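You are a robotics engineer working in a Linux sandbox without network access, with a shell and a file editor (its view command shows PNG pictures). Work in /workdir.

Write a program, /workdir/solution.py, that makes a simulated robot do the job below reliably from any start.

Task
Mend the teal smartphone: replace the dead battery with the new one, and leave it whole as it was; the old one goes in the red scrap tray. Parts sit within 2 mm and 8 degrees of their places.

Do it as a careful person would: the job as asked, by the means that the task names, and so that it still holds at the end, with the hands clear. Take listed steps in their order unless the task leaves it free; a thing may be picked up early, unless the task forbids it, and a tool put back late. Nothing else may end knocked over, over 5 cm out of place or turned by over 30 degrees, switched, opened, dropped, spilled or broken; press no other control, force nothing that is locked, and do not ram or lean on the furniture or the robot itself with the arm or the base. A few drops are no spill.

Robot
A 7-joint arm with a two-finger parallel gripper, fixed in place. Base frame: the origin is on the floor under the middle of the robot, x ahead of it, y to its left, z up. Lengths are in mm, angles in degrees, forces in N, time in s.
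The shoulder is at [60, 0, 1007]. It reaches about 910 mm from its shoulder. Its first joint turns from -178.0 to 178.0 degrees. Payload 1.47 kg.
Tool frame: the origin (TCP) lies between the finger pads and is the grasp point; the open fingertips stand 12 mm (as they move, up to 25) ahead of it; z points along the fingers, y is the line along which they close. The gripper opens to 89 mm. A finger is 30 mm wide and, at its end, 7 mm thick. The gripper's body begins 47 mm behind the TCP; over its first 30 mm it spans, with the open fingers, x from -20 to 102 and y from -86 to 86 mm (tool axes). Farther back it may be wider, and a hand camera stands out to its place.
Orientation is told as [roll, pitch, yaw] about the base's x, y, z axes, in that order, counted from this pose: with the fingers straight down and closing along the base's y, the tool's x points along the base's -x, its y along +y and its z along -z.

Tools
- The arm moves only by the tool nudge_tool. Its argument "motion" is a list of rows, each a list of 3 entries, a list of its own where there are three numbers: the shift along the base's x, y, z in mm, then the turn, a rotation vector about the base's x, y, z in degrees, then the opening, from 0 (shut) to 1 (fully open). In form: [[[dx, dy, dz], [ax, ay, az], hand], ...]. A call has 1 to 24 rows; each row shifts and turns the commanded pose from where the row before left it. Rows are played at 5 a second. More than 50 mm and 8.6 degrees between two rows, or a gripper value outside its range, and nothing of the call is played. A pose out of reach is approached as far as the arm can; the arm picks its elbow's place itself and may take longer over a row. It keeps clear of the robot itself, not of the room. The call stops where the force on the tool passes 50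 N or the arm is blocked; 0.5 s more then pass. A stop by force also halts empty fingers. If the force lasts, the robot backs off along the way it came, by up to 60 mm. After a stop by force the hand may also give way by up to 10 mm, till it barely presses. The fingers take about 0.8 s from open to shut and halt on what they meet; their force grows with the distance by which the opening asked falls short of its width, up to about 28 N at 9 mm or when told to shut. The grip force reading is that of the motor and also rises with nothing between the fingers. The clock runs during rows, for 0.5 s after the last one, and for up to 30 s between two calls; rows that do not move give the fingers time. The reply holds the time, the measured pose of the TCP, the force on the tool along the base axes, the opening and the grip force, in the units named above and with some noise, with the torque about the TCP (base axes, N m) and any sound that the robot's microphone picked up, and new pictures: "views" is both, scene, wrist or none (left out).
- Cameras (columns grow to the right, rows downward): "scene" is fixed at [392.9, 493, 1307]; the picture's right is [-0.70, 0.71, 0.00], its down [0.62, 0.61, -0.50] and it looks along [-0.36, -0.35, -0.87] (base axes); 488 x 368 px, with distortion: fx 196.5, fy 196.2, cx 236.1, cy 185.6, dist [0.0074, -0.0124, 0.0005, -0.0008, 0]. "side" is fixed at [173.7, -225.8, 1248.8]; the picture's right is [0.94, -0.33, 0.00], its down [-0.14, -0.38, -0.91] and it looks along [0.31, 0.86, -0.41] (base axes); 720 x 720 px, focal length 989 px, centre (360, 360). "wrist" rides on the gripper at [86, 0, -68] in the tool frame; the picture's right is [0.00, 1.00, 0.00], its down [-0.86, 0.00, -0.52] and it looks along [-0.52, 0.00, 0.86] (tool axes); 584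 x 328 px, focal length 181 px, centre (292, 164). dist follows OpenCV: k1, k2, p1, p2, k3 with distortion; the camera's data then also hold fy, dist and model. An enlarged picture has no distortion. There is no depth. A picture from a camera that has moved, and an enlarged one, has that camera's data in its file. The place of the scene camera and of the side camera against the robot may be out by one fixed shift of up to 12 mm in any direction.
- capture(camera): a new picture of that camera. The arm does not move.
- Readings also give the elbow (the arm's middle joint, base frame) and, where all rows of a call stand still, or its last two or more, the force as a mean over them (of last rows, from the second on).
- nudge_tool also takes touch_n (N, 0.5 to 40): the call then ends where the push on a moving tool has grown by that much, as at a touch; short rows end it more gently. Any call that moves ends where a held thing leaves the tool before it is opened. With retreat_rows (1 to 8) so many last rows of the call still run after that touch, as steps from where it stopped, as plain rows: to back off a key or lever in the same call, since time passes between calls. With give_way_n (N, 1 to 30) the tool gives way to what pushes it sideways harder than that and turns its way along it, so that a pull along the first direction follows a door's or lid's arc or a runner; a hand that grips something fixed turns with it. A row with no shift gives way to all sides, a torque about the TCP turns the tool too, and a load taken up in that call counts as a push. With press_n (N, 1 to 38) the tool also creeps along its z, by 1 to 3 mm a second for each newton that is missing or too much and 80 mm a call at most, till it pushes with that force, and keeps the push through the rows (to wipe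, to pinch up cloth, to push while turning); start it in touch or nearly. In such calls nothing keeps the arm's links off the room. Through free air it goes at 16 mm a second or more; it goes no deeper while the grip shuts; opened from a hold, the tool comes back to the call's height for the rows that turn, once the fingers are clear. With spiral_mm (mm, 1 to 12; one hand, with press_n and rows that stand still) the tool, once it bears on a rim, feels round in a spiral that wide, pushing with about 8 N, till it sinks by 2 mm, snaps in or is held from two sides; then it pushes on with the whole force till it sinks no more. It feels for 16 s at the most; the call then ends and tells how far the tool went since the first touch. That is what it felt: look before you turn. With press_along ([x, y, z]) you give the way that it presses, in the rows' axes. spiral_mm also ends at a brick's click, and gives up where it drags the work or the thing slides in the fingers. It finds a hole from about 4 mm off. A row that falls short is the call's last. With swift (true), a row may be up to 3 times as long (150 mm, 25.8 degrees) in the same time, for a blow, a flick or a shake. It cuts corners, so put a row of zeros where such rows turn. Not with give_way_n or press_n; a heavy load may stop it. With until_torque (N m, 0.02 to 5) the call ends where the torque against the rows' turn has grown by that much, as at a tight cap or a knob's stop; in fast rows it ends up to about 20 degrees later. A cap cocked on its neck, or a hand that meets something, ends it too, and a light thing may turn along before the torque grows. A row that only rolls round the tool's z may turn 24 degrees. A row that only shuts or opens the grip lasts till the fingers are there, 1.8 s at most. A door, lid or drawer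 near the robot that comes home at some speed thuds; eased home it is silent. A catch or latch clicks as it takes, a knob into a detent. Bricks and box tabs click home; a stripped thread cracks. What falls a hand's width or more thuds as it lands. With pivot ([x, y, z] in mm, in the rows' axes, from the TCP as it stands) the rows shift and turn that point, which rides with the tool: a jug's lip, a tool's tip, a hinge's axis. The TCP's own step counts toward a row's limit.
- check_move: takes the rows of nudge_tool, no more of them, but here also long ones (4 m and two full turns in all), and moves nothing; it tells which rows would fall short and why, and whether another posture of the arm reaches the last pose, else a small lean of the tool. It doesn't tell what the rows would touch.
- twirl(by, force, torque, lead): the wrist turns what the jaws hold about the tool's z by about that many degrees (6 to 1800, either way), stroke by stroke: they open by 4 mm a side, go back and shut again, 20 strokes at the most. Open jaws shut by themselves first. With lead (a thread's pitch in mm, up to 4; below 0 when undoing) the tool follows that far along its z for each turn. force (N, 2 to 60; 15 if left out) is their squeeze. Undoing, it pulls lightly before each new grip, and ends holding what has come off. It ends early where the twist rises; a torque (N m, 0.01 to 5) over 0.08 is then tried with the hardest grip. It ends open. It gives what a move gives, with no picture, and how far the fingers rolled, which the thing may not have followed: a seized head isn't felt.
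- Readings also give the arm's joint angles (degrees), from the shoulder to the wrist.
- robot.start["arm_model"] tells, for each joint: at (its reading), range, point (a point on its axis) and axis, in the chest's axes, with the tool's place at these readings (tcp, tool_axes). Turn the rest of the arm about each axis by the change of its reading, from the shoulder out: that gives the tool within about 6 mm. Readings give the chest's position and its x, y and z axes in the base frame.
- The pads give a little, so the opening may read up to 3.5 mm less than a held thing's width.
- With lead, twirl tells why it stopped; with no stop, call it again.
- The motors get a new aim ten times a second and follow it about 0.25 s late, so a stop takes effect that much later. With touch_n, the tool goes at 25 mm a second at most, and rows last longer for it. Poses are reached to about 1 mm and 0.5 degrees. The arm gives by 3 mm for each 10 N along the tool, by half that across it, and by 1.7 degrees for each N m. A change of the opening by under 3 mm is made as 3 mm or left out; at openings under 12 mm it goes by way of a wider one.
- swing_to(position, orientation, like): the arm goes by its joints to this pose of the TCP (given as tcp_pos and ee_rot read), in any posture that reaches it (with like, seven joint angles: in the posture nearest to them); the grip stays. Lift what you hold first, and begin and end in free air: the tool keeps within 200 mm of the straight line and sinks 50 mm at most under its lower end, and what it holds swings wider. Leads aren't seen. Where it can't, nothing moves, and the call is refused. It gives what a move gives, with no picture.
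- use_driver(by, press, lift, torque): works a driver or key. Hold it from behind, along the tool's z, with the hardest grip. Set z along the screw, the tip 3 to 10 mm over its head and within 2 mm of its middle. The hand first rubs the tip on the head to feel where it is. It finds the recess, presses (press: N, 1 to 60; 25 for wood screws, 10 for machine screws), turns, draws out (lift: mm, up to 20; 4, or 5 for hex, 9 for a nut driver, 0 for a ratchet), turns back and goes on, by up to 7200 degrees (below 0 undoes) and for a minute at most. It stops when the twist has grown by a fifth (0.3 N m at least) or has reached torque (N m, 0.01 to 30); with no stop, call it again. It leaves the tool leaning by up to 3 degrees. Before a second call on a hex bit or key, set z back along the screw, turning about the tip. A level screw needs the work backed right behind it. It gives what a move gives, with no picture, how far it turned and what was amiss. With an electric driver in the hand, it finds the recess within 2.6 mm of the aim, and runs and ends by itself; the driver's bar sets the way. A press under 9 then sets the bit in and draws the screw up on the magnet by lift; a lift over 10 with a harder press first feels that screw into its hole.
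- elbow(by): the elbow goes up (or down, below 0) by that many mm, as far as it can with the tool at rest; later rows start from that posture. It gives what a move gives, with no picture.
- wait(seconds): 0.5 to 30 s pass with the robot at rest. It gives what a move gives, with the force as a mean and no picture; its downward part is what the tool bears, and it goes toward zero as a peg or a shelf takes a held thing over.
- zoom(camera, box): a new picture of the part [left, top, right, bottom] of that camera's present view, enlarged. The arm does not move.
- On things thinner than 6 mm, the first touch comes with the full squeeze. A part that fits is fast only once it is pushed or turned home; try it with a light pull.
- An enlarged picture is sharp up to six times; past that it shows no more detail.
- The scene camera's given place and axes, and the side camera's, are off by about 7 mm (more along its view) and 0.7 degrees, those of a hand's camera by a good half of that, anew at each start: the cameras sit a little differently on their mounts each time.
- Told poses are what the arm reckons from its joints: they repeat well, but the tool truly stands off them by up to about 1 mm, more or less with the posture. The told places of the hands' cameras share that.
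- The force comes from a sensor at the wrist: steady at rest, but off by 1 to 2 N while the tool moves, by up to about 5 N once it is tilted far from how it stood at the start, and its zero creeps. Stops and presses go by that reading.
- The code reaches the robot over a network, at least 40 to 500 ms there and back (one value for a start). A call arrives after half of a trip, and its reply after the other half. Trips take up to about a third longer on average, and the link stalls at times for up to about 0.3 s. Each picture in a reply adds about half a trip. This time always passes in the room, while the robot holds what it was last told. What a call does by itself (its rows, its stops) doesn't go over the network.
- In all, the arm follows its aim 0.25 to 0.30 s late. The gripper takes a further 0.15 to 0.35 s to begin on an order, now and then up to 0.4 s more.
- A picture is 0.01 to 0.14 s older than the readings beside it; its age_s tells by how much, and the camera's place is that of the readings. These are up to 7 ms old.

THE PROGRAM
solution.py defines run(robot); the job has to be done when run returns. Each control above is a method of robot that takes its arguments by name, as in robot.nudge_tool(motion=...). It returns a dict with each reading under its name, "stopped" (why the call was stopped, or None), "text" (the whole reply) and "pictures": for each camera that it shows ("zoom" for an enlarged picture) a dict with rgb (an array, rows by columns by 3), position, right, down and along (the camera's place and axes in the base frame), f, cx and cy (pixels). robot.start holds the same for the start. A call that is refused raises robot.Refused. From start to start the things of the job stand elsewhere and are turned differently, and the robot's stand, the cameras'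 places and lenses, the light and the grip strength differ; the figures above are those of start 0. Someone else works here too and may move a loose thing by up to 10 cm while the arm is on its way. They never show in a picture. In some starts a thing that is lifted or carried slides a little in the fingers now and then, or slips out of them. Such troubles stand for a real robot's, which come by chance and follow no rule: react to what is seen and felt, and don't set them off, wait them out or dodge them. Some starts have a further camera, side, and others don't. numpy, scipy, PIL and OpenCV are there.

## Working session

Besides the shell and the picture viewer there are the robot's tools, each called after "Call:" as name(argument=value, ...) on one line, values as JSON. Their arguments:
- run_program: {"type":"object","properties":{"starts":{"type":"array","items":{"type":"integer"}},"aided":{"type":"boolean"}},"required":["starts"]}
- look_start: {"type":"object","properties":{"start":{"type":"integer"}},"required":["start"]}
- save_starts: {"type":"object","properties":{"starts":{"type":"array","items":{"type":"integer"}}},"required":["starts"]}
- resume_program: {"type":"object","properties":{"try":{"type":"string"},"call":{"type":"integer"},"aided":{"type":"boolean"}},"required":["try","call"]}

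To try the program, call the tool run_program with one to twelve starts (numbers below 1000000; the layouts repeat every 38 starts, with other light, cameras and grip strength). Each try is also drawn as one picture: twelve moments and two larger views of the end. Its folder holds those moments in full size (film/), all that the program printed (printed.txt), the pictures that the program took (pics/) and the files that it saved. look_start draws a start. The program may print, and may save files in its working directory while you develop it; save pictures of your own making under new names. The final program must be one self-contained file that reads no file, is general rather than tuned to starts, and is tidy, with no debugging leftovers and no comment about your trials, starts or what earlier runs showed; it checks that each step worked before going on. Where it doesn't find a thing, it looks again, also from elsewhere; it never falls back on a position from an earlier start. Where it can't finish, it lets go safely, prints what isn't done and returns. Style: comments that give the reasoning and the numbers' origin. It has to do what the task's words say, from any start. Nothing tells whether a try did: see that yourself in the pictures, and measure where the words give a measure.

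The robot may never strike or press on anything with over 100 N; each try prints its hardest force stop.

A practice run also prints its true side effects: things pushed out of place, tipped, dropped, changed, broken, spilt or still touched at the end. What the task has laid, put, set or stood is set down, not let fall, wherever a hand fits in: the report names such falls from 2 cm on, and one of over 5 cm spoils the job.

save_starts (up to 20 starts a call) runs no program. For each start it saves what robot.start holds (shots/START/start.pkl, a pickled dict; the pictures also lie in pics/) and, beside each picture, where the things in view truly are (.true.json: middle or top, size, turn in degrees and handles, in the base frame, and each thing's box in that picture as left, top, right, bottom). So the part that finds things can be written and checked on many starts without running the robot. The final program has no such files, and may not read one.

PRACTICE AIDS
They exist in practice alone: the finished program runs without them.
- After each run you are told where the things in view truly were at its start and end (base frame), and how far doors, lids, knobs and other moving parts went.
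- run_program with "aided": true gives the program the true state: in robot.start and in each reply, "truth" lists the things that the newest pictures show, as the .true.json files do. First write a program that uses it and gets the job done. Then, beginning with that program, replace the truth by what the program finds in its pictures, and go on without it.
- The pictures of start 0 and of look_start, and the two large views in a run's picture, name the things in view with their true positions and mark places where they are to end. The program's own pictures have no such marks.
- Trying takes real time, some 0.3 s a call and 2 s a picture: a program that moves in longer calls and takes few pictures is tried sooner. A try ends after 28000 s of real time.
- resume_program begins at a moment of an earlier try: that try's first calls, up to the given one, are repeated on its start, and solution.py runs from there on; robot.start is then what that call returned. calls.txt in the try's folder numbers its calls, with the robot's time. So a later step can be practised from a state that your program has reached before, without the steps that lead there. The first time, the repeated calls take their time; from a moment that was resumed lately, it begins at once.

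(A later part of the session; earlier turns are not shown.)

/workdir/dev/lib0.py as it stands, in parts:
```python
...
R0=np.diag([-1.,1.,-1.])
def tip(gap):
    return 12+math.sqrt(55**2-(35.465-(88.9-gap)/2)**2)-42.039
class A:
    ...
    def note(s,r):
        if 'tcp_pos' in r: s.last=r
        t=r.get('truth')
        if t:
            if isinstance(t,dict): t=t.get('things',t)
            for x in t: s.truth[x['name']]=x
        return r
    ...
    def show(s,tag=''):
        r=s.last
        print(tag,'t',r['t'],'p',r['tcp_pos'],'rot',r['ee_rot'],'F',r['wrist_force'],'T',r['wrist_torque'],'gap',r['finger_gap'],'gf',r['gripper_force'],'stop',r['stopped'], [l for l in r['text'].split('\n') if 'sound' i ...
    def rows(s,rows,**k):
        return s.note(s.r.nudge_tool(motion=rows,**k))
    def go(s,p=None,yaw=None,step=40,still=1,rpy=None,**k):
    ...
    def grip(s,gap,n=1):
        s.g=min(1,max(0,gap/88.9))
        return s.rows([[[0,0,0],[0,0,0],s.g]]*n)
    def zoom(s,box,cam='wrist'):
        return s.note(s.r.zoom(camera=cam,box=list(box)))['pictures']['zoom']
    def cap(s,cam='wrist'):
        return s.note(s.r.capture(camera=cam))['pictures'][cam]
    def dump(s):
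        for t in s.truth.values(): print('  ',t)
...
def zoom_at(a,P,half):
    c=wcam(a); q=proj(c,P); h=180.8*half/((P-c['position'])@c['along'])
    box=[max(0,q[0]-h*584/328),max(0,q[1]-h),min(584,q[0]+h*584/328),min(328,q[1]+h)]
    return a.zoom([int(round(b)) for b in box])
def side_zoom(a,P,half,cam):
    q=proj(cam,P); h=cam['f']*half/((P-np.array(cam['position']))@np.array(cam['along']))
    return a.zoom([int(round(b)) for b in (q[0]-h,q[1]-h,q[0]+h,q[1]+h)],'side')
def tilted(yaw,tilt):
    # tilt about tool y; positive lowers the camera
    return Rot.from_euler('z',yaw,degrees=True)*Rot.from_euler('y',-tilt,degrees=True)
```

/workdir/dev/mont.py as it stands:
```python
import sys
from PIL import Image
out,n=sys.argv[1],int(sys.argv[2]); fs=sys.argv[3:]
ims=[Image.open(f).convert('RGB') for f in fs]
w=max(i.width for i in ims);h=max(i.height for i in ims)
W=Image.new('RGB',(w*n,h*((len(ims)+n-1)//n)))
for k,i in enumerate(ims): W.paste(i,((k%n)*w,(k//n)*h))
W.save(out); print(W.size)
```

```bash
cd /workdir; head -55 runs/008_start11/printed.txt | cut -c1-120
```

```text
-- [0.15 0.   0.  ]
[462.3 499.8 821.1] err [-0.1  0.   0. ] [0.2, -0.1, -44.9] [77.7, 49.1, -38.5, 79.5, 31.9, 62.3, -100.9]
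[462.3 499.8 821.1] err [-0.3  0.   0. ] [0.2, -0.1, -44.9] [77.7, 49.1, -38.5, 79.5, 31.9, 62.3, -100.9]
[462.3 499.8 821.1] err [-0.4  0.   0. ] [0.2, -0.1, -44.9] [77.7, 49.1, -38.5, 79.5, 31.9, 62.3, -100.9]
[462.3 499.8 821.1] err [-0.6  0.   0. ] [0.2, -0.1, -44.9] [77.7, 49.1, -38.5, 79.5, 31.9, 62.3, -100.9]
[462.3 499.8 821.1] err [-0.7  0.   0. ] [0.2, -0.1, -44.9] [77.7, 49.1, -38.5, 79.5, 31.9, 62.3, -100.9]
[463.6 500.2 820.9] err [ 0.4  0.4 -0.2] [0.2, -0.1, -44.9] [77.4, 49.3, -38.4, 79.1, 31.9, 62.4, -100.9]
[463.6 500.1 821. ] err [ 0.3  0.3 -0.1] [0.2, -0.1, -44.9] [77.5, 49.3, -38.4, 79.1, 31.9, 62.4, -100.9]
[463.6 500.1 821. ] err [ 0.1  0.3 -0.1] [0.2, -0.1, -44.9] [77.5, 49.3, -38.4, 79.1, 31.9, 62.4, -100.9]
[463.7 500.1 821. ] err [ 0.1  0.3 -0.1] [0.2, -0.1, -44.9] [77.5, 49.3, -38.4, 79.1, 31.9, 62.4, -100.9]
[463.7 500.1 821. ] err [-0.1  0.3 -0.1] [0.2, -0.1, -44.9] [77.5, 49.3, -38.4, 79.1, 31.9, 62.4, -100.9]
[463.7 500.1 821. ] err [-0.2  0.3 -0.1] [0.2, -0.1, -44.9] [77.5, 49.3, -38.4, 79.1, 31.9, 62.4, -100.9]
[463.7 500.1 821. ] err [-0.4  0.3 -0.1] [0.2, -0.1, -44.9] [77.5, 49.3, -38.4, 79.1, 31.9, 62.4, -100.9]
[463.6 500.1 821. ] err [-0.6  0.3 -0.1] [0.2, -0.1, -44.9] [77.5, 49.3, -38.4, 79.1, 31.9, 62.4, -100.9]
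[463.6 500.1 821. ] err [-0.8  0.3 -0.1] [0.2, -0.1, -44.9] [77.5, 49.3, -38.4, 79.1, 31.9, 62.4, -100.9]
-- [-0.15  0.    0.  ]
[463.7 500.1 821. ] err [-0.5  0.3 -0.1] [0.2, -0.1, -44.9] [77.5, 49.3, -38.4, 79.1, 31.9, 62.4, -100.9]
[463.6 500.1 821. ] err [-0.5  0.3 -0.1] [0.2, -0.1, -44.9] [77.5, 49.3, -38.4, 79.1, 31.9, 62.4, -100.9]
[463.6 500.1 821. ] err [-0.3  0.3 -0.1] [0.2, -0.1, -44.9] [77.5, 49.3, -38.4, 79.1, 31.9, 62.4, -100.9]
[463.6 500.1 821. ] err [-0.2  0.3 -0.1] [0.2, -0.1, -44.9] [77.5, 49.3, -38.4, 79.1, 31.9, 62.4, -100.9]
[463.6 500.1 821. ] err [-0.   0.3 -0.1] [0.2, -0.1, -44.9] [77.5, 49.3, -38.4, 79.1, 31.9, 62.4, -100.9]
[463.6 500.1 821. ] err [ 0.1  0.3 -0.1] [0.2, -0.1, -44.9] [77.5, 49.3, -38.4, 79.1, 31.9, 62.4, -100.9]
[463.6 500.1 821. ] err [ 0.3  0.3 -0.1] [0.2, -0.1, -44.9] [77.5, 49.3, -38.4, 79.1, 31.9, 62.4, -100.9]
[463.6 500.1 821. ] err [ 0.4  0.3 -0.1] [0.2, -0.1, -44.9] [77.5, 49.3, -38.4, 79.1, 31.9, 62.4, -100.9]
[463.7 500.1 821. ] err [ 0.7  0.3 -0.1] [0.2, -0.1, -44.9] [77.5, 49.3, -38.4, 79.1, 31.9, 62.4, -100.9]
[463.7 500.1 821. ] err [ 0.8  0.3 -0.1] [0.2, -0.1, -44.9] [77.5, 49.3, -38.4, 79.1, 31.9, 62.4, -100.9]
-- [ 0.    0.   -0.15]
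[463.6 500.1 821. ] err [0.7 0.3 0. ] [0.2, -0.1, -44.9] [77.5, 49.3, -38.4, 79.1, 31.9, 62.4, -100.9]
[463.6 500.1 821. ] err [0.7 0.3 0.2] [0.2, -0.1, -44.9] [77.5, 49.3, -38.4, 79.1, 31.9, 62.4, -100.9]
[463.6 500.1 821. ] err [0.7 0.3 0.3] [0.2, -0.1, -44.9] [77.5, 49.3, -38.4, 79.1, 31.9, 62.4, -100.9]
[463.6 500.2 820.1] err [ 0.7  0.4 -0.4] [0.2, -0.1, -44.9] [77.4, 49.4, -38.3, 79.1, 31.9, 62.3, -101.0]
[463.6 500.1 820.2] err [ 0.7  0.3 -0.2] [0.2, -0.1, -44.9] [77.4, 49.4, -38.3, 79.1, 31.9, 62.3, -101.0]
[463.6 500.1 820.2] err [ 0.7  0.3 -0. ] [0.2, -0.1, -44.9] [77.4, 49.4, -38.3, 79.1, 31.9, 62.3, -101.0]
[463.6 500.2 820.2] err [0.7 0.4 0.1] [0.2, -0.1, -44.9] [77.4, 49.4, -38.3, 79.1, 31.9, 62.3, -101.0]
[463.6 500.1 820.2] err [0.7 0.3 0.3] [0.2, -0.1, -44.9] [77.4, 49.4, -38.3, 79.1, 31.9, 62.3, -101.0]
[463.6 500.1 820.2] err [0.7 0.3 0.4] [0.2, -0.1, -44.9] [77.4, 49.4, -38.3, 79.1, 31.9, 62.3, -101.0]
[463.6 500.2 820.2] err [0.7 0.4 0.6] [0.2, -0.1, -44.9] [77.4, 49.4, -38.3, 79.1, 31.9, 62.3, -101.0]
[463.6 500.2 820.2] err [0.7 0.4 0.7] [0.2, -0.1, -44.9] [77.4, 49.4, -38.3, 79.1, 31.9, 62.3, -101.0]
[463.6 500.1 820.2] err [0.7 0.3 0.9] [0.2, -0.1, -44.9] [77.4, 49.4, -38.3, 79.1, 31.9, 62.3, -101.0]
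[463.6 500.2 820.2] err [0.7 0.4 1. ] [0.2, -0.1, -44.9] [77.4, 49.4, -38.3, 79.1, 31.9, 62.3, -101.0]
[463.7 500.3 819. ] err [ 0.8  0.5 -0. ] [0.2, -0.1, -44.9] [77.4, 49.4, -38.3, 79.1, 32.0, 62.2, -101.0]
[463.7 500.3 819.1] err [0.8 0.5 0.2] [0.2, -0.1, -44.9] [77.4, 49.4, -38.3, 79.1, 32.0, 62.2, -101.0]
[463.7 500.3 819.1] err [0.8 0.5 0.4] [0.2, -0.1, -44.9] [77.4, 49.4, -38.3, 79.1, 32.0, 62.2, -101.0]
-- [0.   0.   0.15]
[463.7 500.3 819.1] err [0.8 0.5 0.2] [0.2, -0.1, -44.9] [77.4, 49.4, -38.3, 79.1, 32.0, 62.2, -101.0]
[463.7 500.3 819.1] err [0.8 0.5 0.1] [0.2, -0.1, -44.9] [77.4, 49.4, -38.3, 79.1, 32.0, 62.2, -101.0]
[463.7 500.3 819.1] err [ 0.8  0.5 -0.1] [0.2, -0.1, -44.9] [77.4, 49.4, -38.3, 79.1, 32.0, 62.2, -101.0]
[463.7 500.3 819.1] err [ 0.8  0.5 -0.2] [0.2, -0.1, -44.9] [77.4, 49.4, -38.3, 79.1, 32.0, 62.2, -101.0]
[463.7 500.3 819.1] err [ 0.8  0.5 -0.4] [0.2, -0.1, -44.9] [77.4, 49.4, -38.3, 79.1, 32.0, 62.2, -101.0]
[463.6 500.1 820.1] err [0.7 0.3 0.5] [0.2, -0.1, -44.9] [77.4, 49.3, -38.3, 79.1, 31.9, 62.3, -100.9]
[463.6 500.1 820. ] err [0.7 0.3 0.2] [0.2, -0.1, -44.9] [77.4, 49.4, -38.3, 79.1, 31.9, 62.3, -100.9]
[463.6 500.1 820. ] err [0.7 0.3 0.1] [0.2, -0.1, -44.9] [77.4, 49.4, -38.3, 79.1, 31.9, 62.3, -100.9]
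[463.6 500.1 820. ] err [ 0.7  0.3 -0.1] [0.2, -0.1, -44.9] [77.4, 49.4, -38.3, 79.1, 31.9, 62.3, -100.9]
[463.6 500.1 820. ] err [ 0.7  0.3 -0.2] [0.2, -0.1, -44.9] [77.4, 49.4, -38.3, 79.1, 31.9, 62.3, -100.9]
-- [ 0.  0. -1.]
```

```bash
cd /workdir; cat >> dev/lib0.py <<'EOF'
def fine(a,P,R,tol=0.3,n=6):
    for k in range(n):
        e=np.array(P)-a.p; w=(R*a.R.inv()).as_rotvec(degrees=True)
        if np.linalg.norm(e)<tol and np.linalg.norm(w)<0.3: break
        a.rows([[list(e+Z*2.5),list(w),a.g],[[0,0,0],[0,0,0],a.g],[[0,0,-2.5],[0,0,0],a.g]])
    print('fine',k,np.round(np.array(P)-a.p,2))
EOF
cat > dev/e6.py <<'EOF'
def run(robot):
    a=A(robot); a.g=44/88.9
    C=np.array([424.,580.,0]); sc=a.cap('side')
    R=tilted(-45,-30); M=R.as_matrix()@R0
    off=M@np.array([-15,0,tip(36)+0.3])
    T=C+V*26.2+Z*773.8-off
    a.go(T+Z*30,rpy=R); a.show()
    zoom_at(a,C+Z*775+V*27,25)
    a.go(T+Z*4,rpy=R); fine(a,T+Z*4,R)
    a.go(T,rpy=R,step=2.2,still=0,touch_n=2); a.show('down'); print(T)
    side_zoom(a,C+Z*780+V*27,40,sc)
    a.grip(0,2); a.show('gripped')
    zoom_at(a,C+Z*775+V*27,20)
    a.go(a.p+Z*10,step=2.5); a.show('lift')
    side_zoom(a,C+Z*780+V*27,40,sc)
    zoom_at(a,C+Z*780+V*27,20)
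    a.go(a.p+Z*40); a.show('up')
    P=C-V*60-U*80
    a.go(P+Z*845,rpy=R); a.go(P+Z*775,rpy=R)
    a.go(P+Z*755,rpy=R,step=2,still=0,touch_n=2); a.show('touch')
    a.grip(44,2); a.go(P+Z*825,rpy=R); zoom_at(a,P+Z*745,30)
    a.go(C+Z*830-V*12,rpy=R);a.go(C+Z*830-V*12,-45); a.grip(52)
    zoom_at(a,C+Z*775+V*27,20)
    a.go(C+Z*(772.5+24)-V*12,-45,step=10); a.show('at battery')
    a.grip(0,2); a.show('gripped')
    zoom_at(a,C+Z*775-V*0,30)
    for i in range(4):
        a.rows([[[0,0,1.5],[0,0,0],0],[[0,0,0],[0,0,0],0],[[0,0,0],[0,0,0],0]]); a.show('pull')
    a.go(a.p+Z*40); a.show('up')
    side_zoom(a,a.p-Z*22,50,sc)
    P=np.array([272,513,0.])
    a.go(P+Z*845,-45); a.go(P+Z*778,-45)
    a.go(P+Z*755,-45,step=2,still=0,touch_n=2); a.show('touch')
    a.grip(52,2); a.go(P+Z*845,-45); zoom_at(a,P+Z*745,50)
    a.grip(88.9)
    a.go(C+Z*830,-45)
    side_zoom(a,C+Z*775+V*25,40,sc); side_zoom(a,C+Z*775-V*30,40,sc)
    for v in (27,-41):
        a.go(C+Z*800+V*(v-45),rpy=R); a.show()
        zoom_at(a,C+Z*773+V*v,17)
    a.go(C+Z*810,-45)
    a.go(C+Z*800+V*10,-135); a.show()
    zoom_at(a,C+Z*773+V*22+U*18,10);zoom_at(a,C+Z*773+V*22-U*18,12); zoom_at(a,C+Z*773-V*36+U*18,12); zoom_at(a,C+Z*773,35)
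    a.dump()
EOF
cat dev/lib0.py dev/e6.py > solution.py; cat > dev/zm.py <<'EOF'
import glob,subprocess,sys
from PIL import Image
fs=sorted(glob.glob(f'/workdir/runs/{sys.argv[1]}*/pics/*zoom.png'))
w=[f for f in fs if Image.open(f).height<500]; s=[f for f in fs if Image.open(f).height>500]
print([f[-12:-9] for f in w],[f[-12:-9] for f in s])
if w: subprocess.run(['python3','dev/mont.py','pics/a.png','3']+w)
if s: subprocess.run(['python3','dev/mont.py','pics/b.png','2' if len(s)<5 else '3']+s)
EOF
```

```text
(no output)
```

Call:
resume_program(try="runs/006_start0", call=84)

```text
start 0: the program ran to its end; ended at 180 s after 57 calls; force stops 0; side effects: none; picture: runs/009_start0/film.png
truly, at the start (base frame, mm): new battery middle [343.0, 417.0, 754.0], turned 56.0 degrees; smartphone cover middle [424.0, 580.0, 775.0], turned 45.0 degrees; red scrap tray top [272.0, 513.0, 744.0], turned 45.0 degrees; battery rest middle [348.0, 414.0, 746.0], turned 56.0 degrees; scrap tray middle [272.0, 513.0, 752.0], turned 45.0 degrees
truly, at the end (base frame, mm): new battery middle [343.0, 417.0, 754.0], turned 56.0 degrees; coil plate middle [451.0, 397.0, 743.0], turned 45.0 degrees; connector bracket middle [409.0, 480.0, 742.0], turned 46.0 degrees; smartphone cover middle [535.0, 481.0, 744.0], turned -45.0 degrees; dead battery middle [267.0, 516.0, 746.0], turned 45.0 degrees; red scrap tray top [272.0, 513.0, 744.0], turned 45.0 degrees; scrap tray middle [272.0, 513.0, 752.0], turned 45.0 degrees; battery rest middle [348.0, 414.0, 746.0], turned 56.0 degrees; smartphone leaflet middle [247.0, 794.0, 873.0], turned 46.0 degrees; polishing cloth middle [652.0, 831.0, 758.0], its own corners [[708.0, 819.0, 741.0], [695.0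, 898.0, 751.0], [525.0, 826.0, 741.0], [667.0, 770.0, 741.0]], 24% lying open
0.06, 0.02, 0.02] gap 43.9 gf 0.1 stop None []
fine 5 [0.56 0.94 0.13]
down t 124.5 p [404.4, 599.6, 802.5] rot [-0.3, 30.3, -45.6] F [0.3, 0.9, -0.1] T [-0.12, 0.05, 0.06] gap 43.9 gf 0.1 stop None []
[404.95633718 599.04366282 802.53247443]
gripped t 127.0 p [404.9, 599.7, 802.8] rot [-0.2, 30.3, -45.5] F [1.5, 1.7, 0.6] T [-0.05, -0.01, 0.03] gap 36.0 gf 28.0 stop None ['heard: pop']
lift t 129.2 p [404.8, 599.6, 812.8] rot [-0.3, 30.3, -45.5] F [0.1, 0.5, -0.3] T [-0.05, 0.03, 0.02] gap 36.0 gf 27.5 stop None []
up t 131.1 p [405.8, 600.0, 853.4] rot [-0.2, 30.3, -45.5] F [0.1, 0.5, -0.4] T [-0.06, 0.04, 0.02] gap 36.0 gf 27.9 stop None []
touch t 136.0 p [409.4, 480.8, 769.7] rot [0.3, 29.7, -44.8] F [0.3, 0.6, 0.5] T [-0.11, 0.08, 0.05] gap 36.0 gf 27.5 stop stopped in row 5: the force on the tool changed by as much as was asked; the commanded pose now lies on the row's line, as far along as the tool got []
at battery t 146.4 p [431.9, 571.1, 796.5] rot [0.2, -0.2, -45.1] F [0.4, 0.1, 0.2] T [0.0, 0.07, -0.01] gap 52.5 gf 0.0 stop None []
gripped t 148.7 p [432.6, 571.6, 797.1] rot [0.2, -0.2, -45.1] F [2.3, 2.2, 0.9] T [0.0, 0.03, -0.01] gap 41.9 gf 27.7 stop None []
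pull t 150.5 p [432.6, 571.6, 797.1] rot [0.2, -0.2, -45.1] F [2.7, 2.9, -0.3] T [0.03, 0.0, -0.01] gap 41.9 gf 27.6 stop None []
pull t 151.8 p [432.9, 571.6, 798.5] rot [0.3, -0.2, -45.1] F [3.1, 3.3, -1.5] T [0.06, -0.03, 0.0] gap 41.9 gf 27.7 stop None []
pull t 153.4 p [432.0, 570.8, 800.2] rot [0.0, -0.2, -45.1] F [0.5, 0.0, 0.2] T [-0.04, 0.1, -0.01] gap 41.9 gf 27.8 stop None []
pull t 154.8 p [432.1, 571.1, 802.3] rot [0.0, -0.2, -45.1] F [0.6, 0.1, -0.4] T [-0.02, 0.09, -0.02] gap 41.9 gf 28.1 stop None []
up t 156.1 p [432.4, 571.3, 842.8] rot [0.1, -0.2, -45.1] F [0.4, 0.1, -0.3] T [-0.01, 0.05, -0.01] gap 41.9 gf 28.1 stop None []
touch t 161.8 p [272.1, 512.5, 770.2] rot [0.2, 0.3, -45.2] F [0.4, 0.5, 0.6] T [-0.05, 0.06, -0.01] gap 41.9 gf 28.0 stop stopped in row 6: the force on the tool changed by as much as was asked; the commanded pose now lies on the row's line, as far along as the tool got []
 t 171.4 p [436.5, 566.5, 800.0] rot [-0.1, 29.6, -44.9] F [0.3, 0.5, -0.3] T [-0.06, 0.07, 0.03] gap 88.8 gf 0.1 stop None []
 t 173.2 p [484.4, 519.2, 800.3] rot [-0.1, 30.1, -45.4] F [0.4, 0.5, -0.1] T [-0.07, 0.06, 0.04] gap 88.8 gf 0.2 stop None []
 t 178.7 p [416.8, 587.7, 799.6] rot [-0.2, -0.2, -135.1] F [0.5, 0.1, 0.1] T [0.0, 0.07, -0.01] gap 88.8 gf 0.1 stop None []
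```

```bash
cd /workdir; cut -c1-170 runs/009_start0/printed.txt | head -30; python3 dev/zm.py 009;  cat runs/009_start0/calls.txt | tail -n +84 | tr '\n' ';'
```

```text
 t 113.5 p [405.4, 599.3, 833.2] rot [0.1, 30.3, -44.8] F [0.1, 0.5, -0.2] T [-0.06, 0.02, 0.02] gap 43.9 gf 0.1 stop None []
fine 5 [0.56 0.94 0.13]
down t 124.5 p [404.4, 599.6, 802.5] rot [-0.3, 30.3, -45.6] F [0.3, 0.9, -0.1] T [-0.12, 0.05, 0.06] gap 43.9 gf 0.1 stop None []
[404.95633718 599.04366282 802.53247443]
gripped t 127.0 p [404.9, 599.7, 802.8] rot [-0.2, 30.3, -45.5] F [1.5, 1.7, 0.6] T [-0.05, -0.01, 0.03] gap 36.0 gf 28.0 stop None ['heard: pop']
lift t 129.2 p [404.8, 599.6, 812.8] rot [-0.3, 30.3, -45.5] F [0.1, 0.5, -0.3] T [-0.05, 0.03, 0.02] gap 36.0 gf 27.5 stop None []
up t 131.1 p [405.8, 600.0, 853.4] rot [-0.2, 30.3, -45.5] F [0.1, 0.5, -0.4] T [-0.06, 0.04, 0.02] gap 36.0 gf 27.9 stop None []
touch t 136.0 p [409.4, 480.8, 769.7] rot [0.3, 29.7, -44.8] F [0.3, 0.6, 0.5] T [-0.11, 0.08, 0.05] gap 36.0 gf 27.5 stop stopped in row 5: the force on the tool changed
at battery t 146.4 p [431.9, 571.1, 796.5] rot [0.2, -0.2, -45.1] F [0.4, 0.1, 0.2] T [0.0, 0.07, -0.01] gap 52.5 gf 0.0 stop None []
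gripped t 148.7 p [432.6, 571.6, 797.1] rot [0.2, -0.2, -45.1] F [2.3, 2.2, 0.9] T [0.0, 0.03, -0.01] gap 41.9 gf 27.7 stop None []
pull t 150.5 p [432.6, 571.6, 797.1] rot [0.2, -0.2, -45.1] F [2.7, 2.9, -0.3] T [0.03, 0.0, -0.01] gap 41.9 gf 27.6 stop None []
pull t 151.8 p [432.9, 571.6, 798.5] rot [0.3, -0.2, -45.1] F [3.1, 3.3, -1.5] T [0.06, -0.03, 0.0] gap 41.9 gf 27.7 stop None []
pull t 153.4 p [432.0, 570.8, 800.2] rot [0.0, -0.2, -45.1] F [0.5, 0.0, 0.2] T [-0.04, 0.1, -0.01] gap 41.9 gf 27.8 stop None []
pull t 154.8 p [432.1, 571.1, 802.3] rot [0.0, -0.2, -45.1] F [0.6, 0.1, -0.4] T [-0.02, 0.09, -0.02] gap 41.9 gf 28.1 stop None []
up t 156.1 p [432.4, 571.3, 842.8] rot [0.1, -0.2, -45.1] F [0.4, 0.1, -0.3] T [-0.01, 0.05, -0.01] gap 41.9 gf 28.1 stop None []
touch t 161.8 p [272.1, 512.5, 770.2] rot [0.2, 0.3, -45.2] F [0.4, 0.5, 0.6] T [-0.05, 0.06, -0.01] gap 41.9 gf 28.0 stop stopped in row 6: the force on the tool changed
 t 171.4 p [436.5, 566.5, 800.0] rot [-0.1, 29.6, -44.9] F [0.3, 0.5, -0.3] T [-0.06, 0.07, 0.03] gap 88.8 gf 0.1 stop None []
 t 173.2 p [484.4, 519.2, 800.3] rot [-0.1, 30.1, -45.4] F [0.4, 0.5, -0.1] T [-0.07, 0.06, 0.04] gap 88.8 gf 0.2 stop None []
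 t 178.7 p [416.8, 587.7, 799.6] rot [-0.2, -0.2, -135.1] F [0.5, 0.1, 0.1] T [0.0, 0.07, -0.01] gap 88.8 gf 0.1 stop None []
(1752, 1640)
(2160, 1440)
['110', '123', '126', '134', '139', '142', '156', '163', '165', '169', '170', '171', '172'] ['120', '125', '149', '160', '161']
84 111.4 s nudge_tool;85 111.6 s capture;86 113.5 s nudge_tool;87 113.8 s zoom;88 115.1 s nudge_tool;89 116.5 s nudge_tool;90 117.8 s nudge_tool;91 119.2 s nudge_tool;92 120.6 s nudge_tool;93 122.0 s nudge_tool;94 123.4 s nudge_tool;95 124.5 s nudge_tool;96 124.8 s zoom;97 127.0 s nudge_tool;98 127.3 s zoom;99 129.2 s nudge_tool;100 129.4 s zoom;101 129.8 s zoom;102 131.1 s nudge_tool;103 132.9 s nudge_tool;104 134.2 s nudge_tool;105 136.0 s nudge_tool;106 137.6 s nudge_tool;107 139.0 s nudge_tool;108 139.2 s zoom;109 141.1 s nudge_tool;110 142.9 s nudge_tool;111 144.3 s nudge_tool;112 144.5 s zoom;113 146.4 s nudge_tool;114 148.7 s nudge_tool;115 149.0 s zoom;116 150.5 s nudge_tool;117 151.8 s nudge_tool;118 153.4 s nudge_tool;119 154.8 s nudge_tool;120 156.1 s nudge_tool;121 156.4 s zoom;122 158.5 s nudge_tool;123 159.9 s nudge_tool;124 161.8 s nudge_tool;125 163.4 s nudge_tool;126 164.7 s nudge_tool;127 165.0 s zoom;128 166.7 s nudge_tool;129 168.8 s nudge_tool;130 169.1 s zoom;131 169.4 s zoom;132 171.4 s nudge_tool;133 171.6 s zoom;134 173.2 s nudge_tool;135 173.4 s zoom;136 175.3 s nudge_tool;137 178.7 s nudge_tool;138 178.9 s zoom;139 179.4 s zoom;140 179.7 s zoom;141 180.1 s zoom;
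```

View /workdir/pics/a.png

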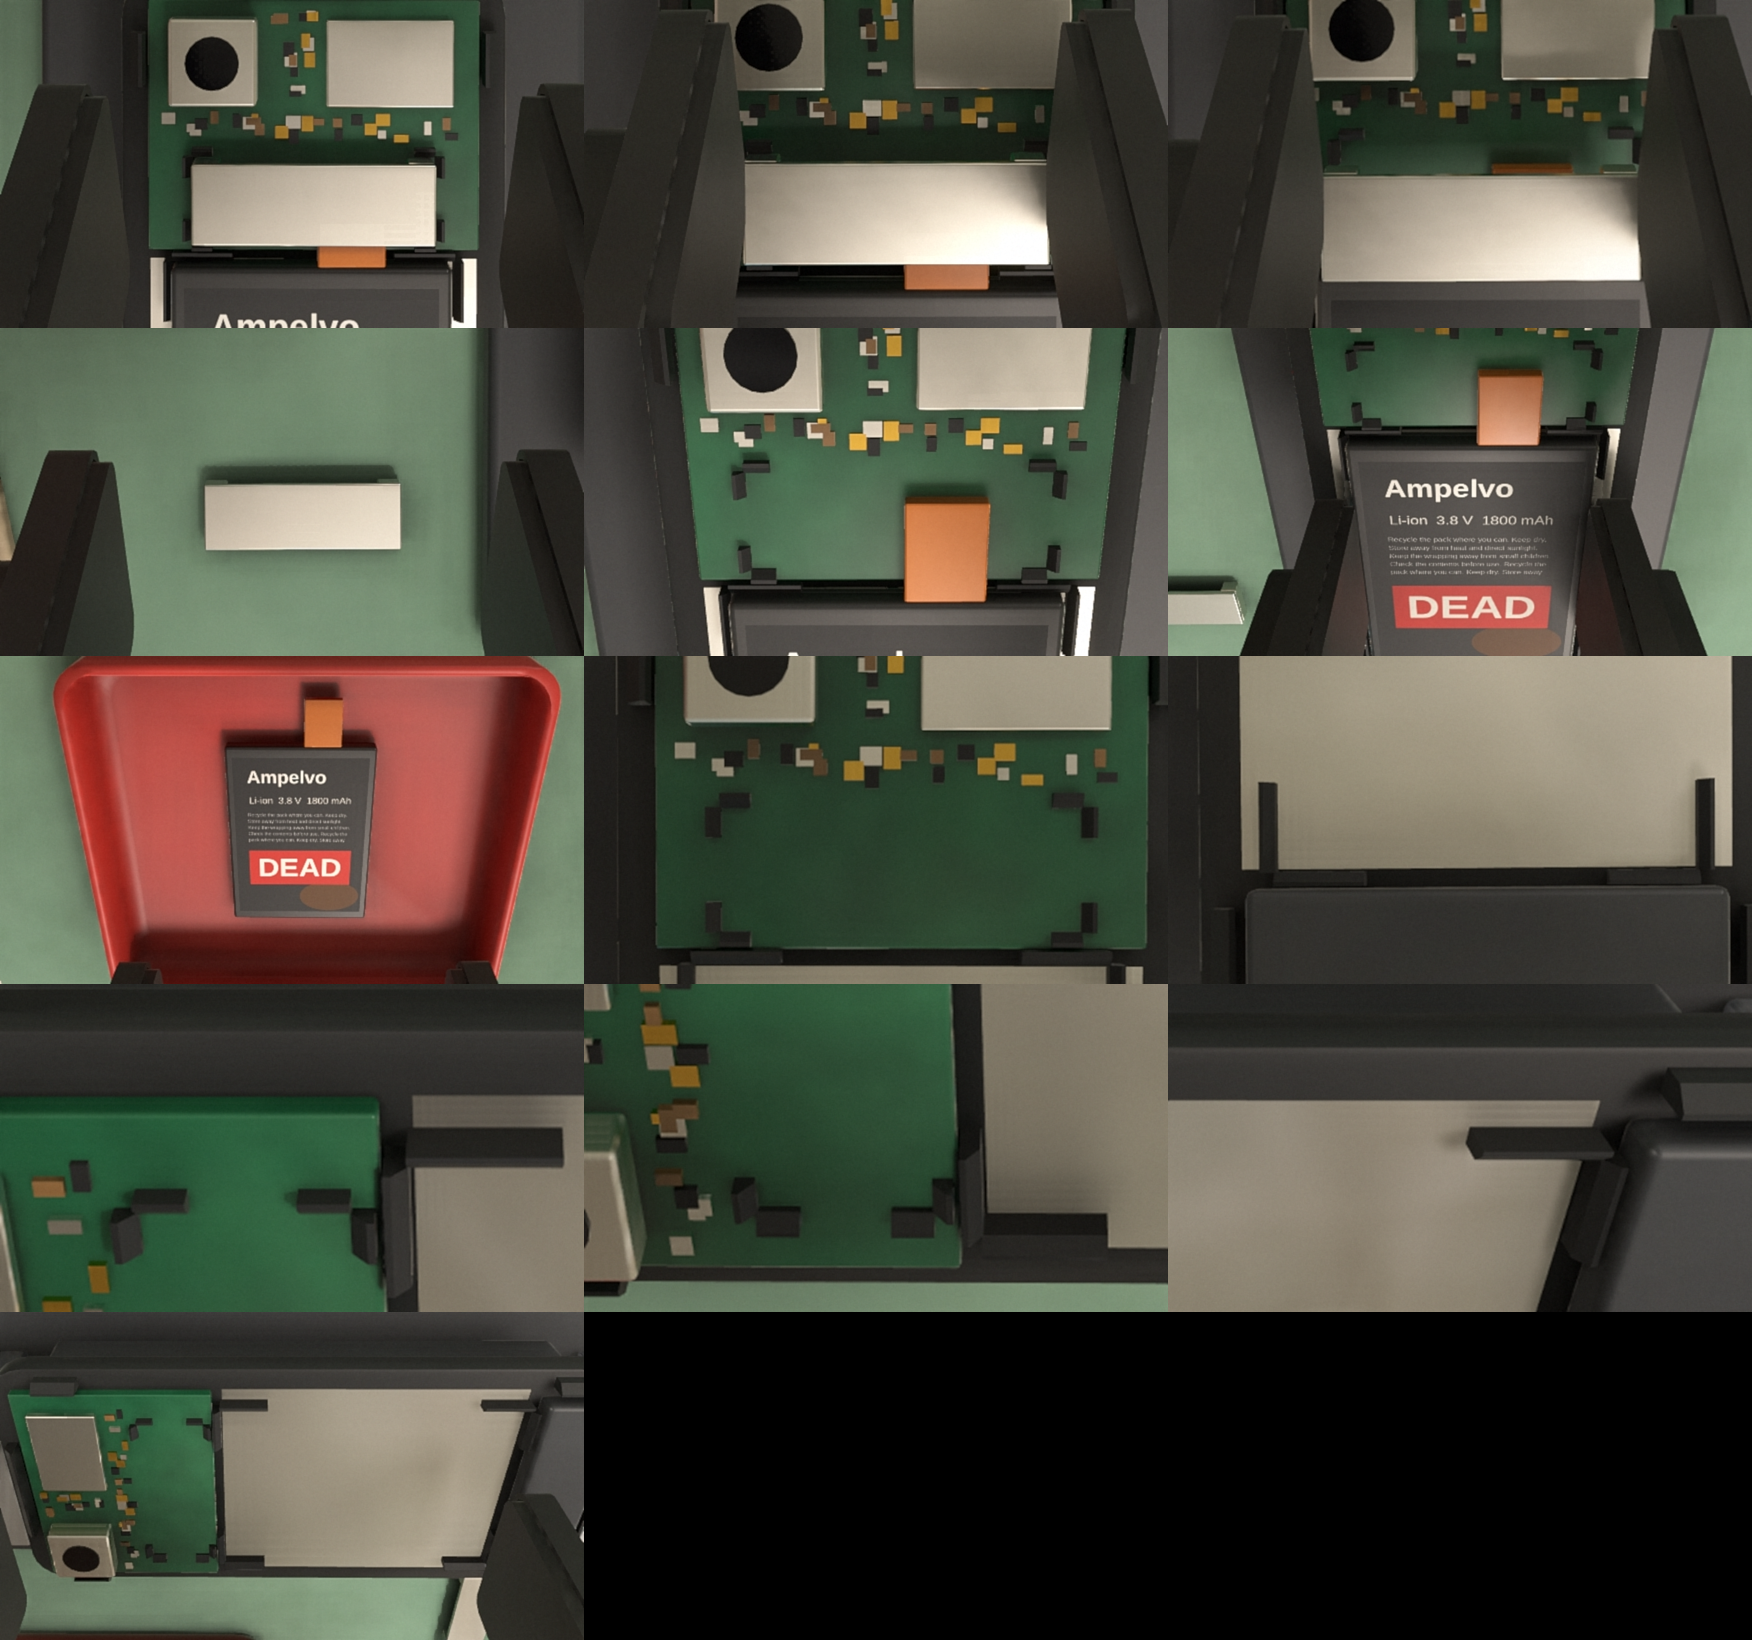

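View /workdir/pics/b.png

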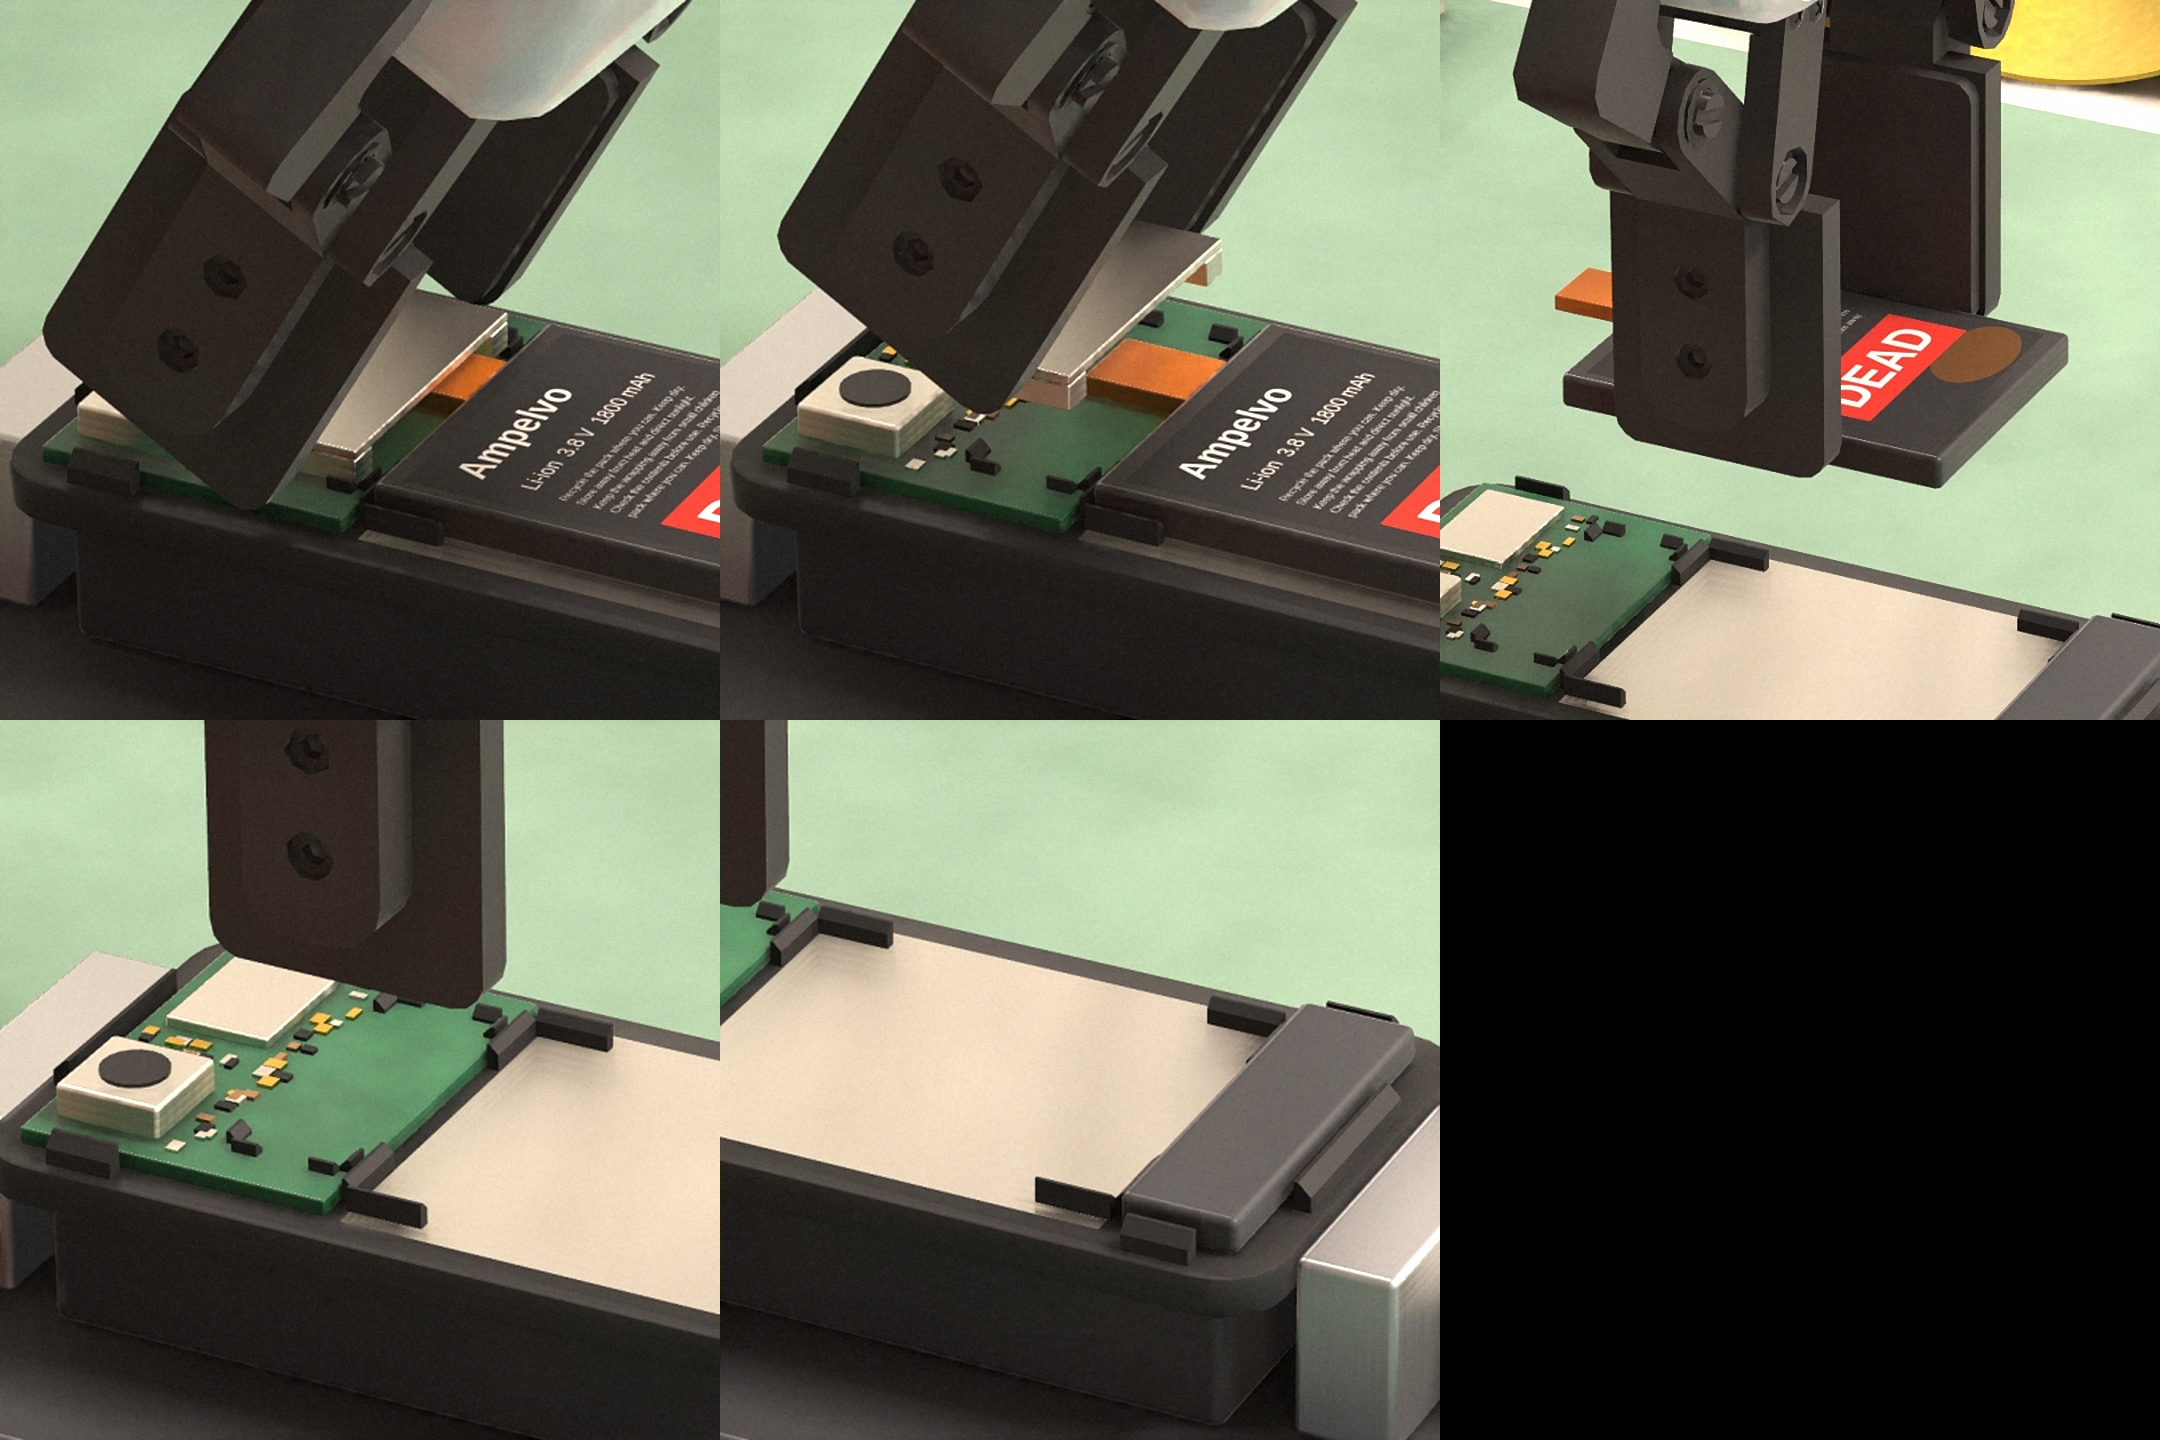

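```bash
cd /workdir; cat > dev/e7.py <<'EOF'
def run(robot):
    a=A(robot); a.g=a.last['finger_gap']/88.9
    C=np.array([424.,580.,0])
    a.go(C+Z*830,-45)
    z=[0,0,0]
    def pr(t): print(t,a.last['tcp_pos'],a.last['ee_rot'],a.last['joint angles'][:3],a.last['t'])
    pr('start')
    for k in range(6):
        a.rows([[[0,0,3],z,a.g],[z,z,a.g],[[0,0,-3],z,a.g]]); pr('updown')
    for k in range(12):
        a.rows([[[0.2,0,3],z,a.g],[z,z,a.g],[[0,0,-3],z,a.g]]); pr('updown+.2x')
    for k in range(10):
        a.rows([[[3,3.2,3],z,a.g],[z,z,a.g],[[-3,-3,-3],z,a.g]]); pr('diag+.2y')
    for k in range(10):
        T=C+Z*830+np.array([0.2*k,0,0])
        a.note(robot.swing_to(position=list(T),orientation=[0,0,-45],like=a.last['joint angles'])); pr(f'swing {T}')
    print(a.last['text'])
    for k in range(5):
        a.rows([[[0,0,-2.5],z,a.g]],touch_n=5); pr('touchdown')
    for k in range(8):
        a.rows([[[0.2,0,0],z,a.g]],touch_n=5); pr('touch x')
    for k in range(8):
        a.rows([[[0.2,0,0],z,a.g]],give_way_n=10); pr('giveway x')
    for k in range(10):
        a.rows([[z,[0,0,0.1],a.g]]); pr('yaw')
EOF
cat dev/lib0.py dev/e7.py > solution.py
```

```text
(no output)
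```

Call:
resume_program(try="runs/009_start0", call=129)

```text
start 0: the program ran to its end; ended at 249 s after 70 calls; force stops 0; side effects: none; picture: runs/010_start0/film.png
truly, at the start (base frame, mm): new battery middle [343.0, 417.0, 754.0], turned 56.0 degrees; smartphone cover middle [424.0, 580.0, 775.0], turned 45.0 degrees; red scrap tray top [272.0, 513.0, 744.0], turned 45.0 degrees; battery rest middle [348.0, 414.0, 746.0], turned 56.0 degrees; scrap tray middle [272.0, 513.0, 752.0], turned 45.0 degrees
truly, at the end (base frame, mm): new battery middle [343.0, 417.0, 754.0], turned 56.0 degrees; coil plate middle [451.0, 397.0, 743.0], turned 45.0 degrees; connector bracket middle [409.0, 480.0, 742.0], turned 46.0 degrees; smartphone cover middle [535.0, 481.0, 744.0], turned -45.0 degrees; dead battery middle [267.0, 516.0, 746.0], turned 45.0 degrees; red scrap tray top [272.0, 513.0, 744.0], turned 45.0 degrees; scrap tray middle [272.0, 513.0, 752.0], turned 45.0 degrees; battery rest middle [348.0, 414.0, 746.0], turned 56.0 degrees; smartphone leaflet middle [247.0, 794.0, 873.0], turned 46.0 degrees; polishing cloth middle [652.0, 831.0, 758.0], its own corners [[708.0, 819.0, 741.0], [695.0, 898.0, 751.0], [525.0, 826.0, 741.0], [667.0, 770.0, 741.0]], 24% lying open
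ger_gap: 88.8
gripper_force: 0.1
joint angles: [50.6, 53.3, 12.9, 60.8, -11.5, 67.1, -72.1]
elbow: [219.1, 212.9, 1140.9]
chest position: [0.0, -0.1, 1006.8]
chest axes: [[1.0, 0.0, 0.0], [0.0, 1.0, 0.0], [0.0, 0.0, 1.0]]
touchdown [426.0, 579.8, 827.7] [0.0, -0.3, -45.0] [50.6, 53.6, 12.9] 219.4
touchdown [425.7, 580.3, 824.9] [0.0, -0.3, -45.0] [50.7, 53.8, 12.9] 220.5
touchdown [425.6, 580.0, 822.9] [0.0, -0.2, -45.0] [50.6, 53.9, 12.8] 221.5
touchdown [425.6, 580.0, 819.4] [0.0, -0.3, -45.0] [50.6, 54.1, 12.8] 222.4
touchdown [425.6, 580.1, 817.3] [0.0, -0.3, -45.0] [50.6, 54.3, 12.8] 223.4
touch x [425.6, 580.2, 817.6] [0.0, -0.2, -45.0] [50.6, 54.2, 12.8] 224.4
touch x [425.6, 580.2, 817.5] [0.0, -0.2, -45.0] [50.6, 54.3, 12.8] 225.4
touch x [425.6, 580.2, 817.5] [0.0, -0.2, -45.0] [50.6, 54.2, 12.8] 226.3
touch x [426.7, 579.5, 817.5] [0.0, -0.2, -45.0] [50.5, 54.2, 12.8] 227.3
touch x [427.1, 580.3, 817.5] [0.0, -0.2, -45.0] [50.6, 54.5, 12.8] 228.3
touch x [427.2, 580.3, 817.4] [0.0, -0.2, -45.0] [50.6, 54.5, 12.8] 229.3
touch x [427.2, 580.3, 817.5] [0.0, -0.2, -45.0] [50.6, 54.5, 12.8] 230.3
touch x [427.2, 580.3, 817.5] [0.0, -0.2, -45.0] [50.6, 54.5, 12.8] 231.3
giveway x [427.2, 580.3, 817.4] [0.0, -0.2, -45.0] [50.6, 54.5, 12.8] 232.2
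giveway x [427.2, 580.3, 817.5] [0.0, -0.2, -45.0] [50.6, 54.5, 12.8] 233.2
giveway x [428.6, 580.1, 817.6] [0.0, -0.2, -45.0] [50.5, 54.7, 12.8] 234.2
giveway x [428.5, 580.2, 817.5] [0.0, -0.2, -45.0] [50.5, 54.7, 12.8] 235.2
giveway x [428.5, 580.2, 817.6] [0.0, -0.2, -45.0] [50.5, 54.7, 12.8] 236.2
giveway x [428.5, 580.2, 817.6] [0.0, -0.2, -45.0] [50.5, 54.7, 12.8] 237.1
giveway x [428.5, 580.2, 817.6] [0.0, -0.2, -45.0] [50.5, 54.7, 12.8] 238.1
giveway x [428.5, 580.2, 817.6] [0.0, -0.2, -45.0] [50.5, 54.7, 12.8] 239.1
yaw [428.5, 580.2, 817.6] [0.0, -0.2, -45.0] [50.5, 54.7, 12.8] 240.1
yaw [428.5, 580.2, 817.6] [0.0, -0.2, -45.0] [50.5, 54.7, 12.8] 241.1
yaw [428.5, 580.2, 817.6] [0.0, -0.2, -45.0] [50.5, 54.7, 12.8] 242.0
yaw [428.5, 580.1, 817.6] [0.0, -0.2, -44.5] [50.5, 54.7, 12.9] 243.0
yaw [428.5, 580.2, 817.6] [0.0, -0.2, -44.5] [50.5, 54.7, 12.9] 244.0
yaw [428.5, 580.2, 817.6] [0.0, -0.2, -44.5] [50.5, 54.7, 12.9] 244.9
yaw [428.5, 580.2, 817.6] [0.0, -0.2, -44.5] [50.5, 54.7, 12.9] 245.9
yaw [428.5, 580.2, 817.6] [0.0, -0.3, -44.5] [50.5, 54.7, 12.9] 246.9
yaw [428.6, 579.8, 817.4] [0.0, 0.0, -44.2] [50.2, 54.6, 13.1] 247.9
yaw [428.8, 579.7, 817.5] [0.0, 0.0, -44.2] [50.2, 54.6, 13.1] 248.9
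```

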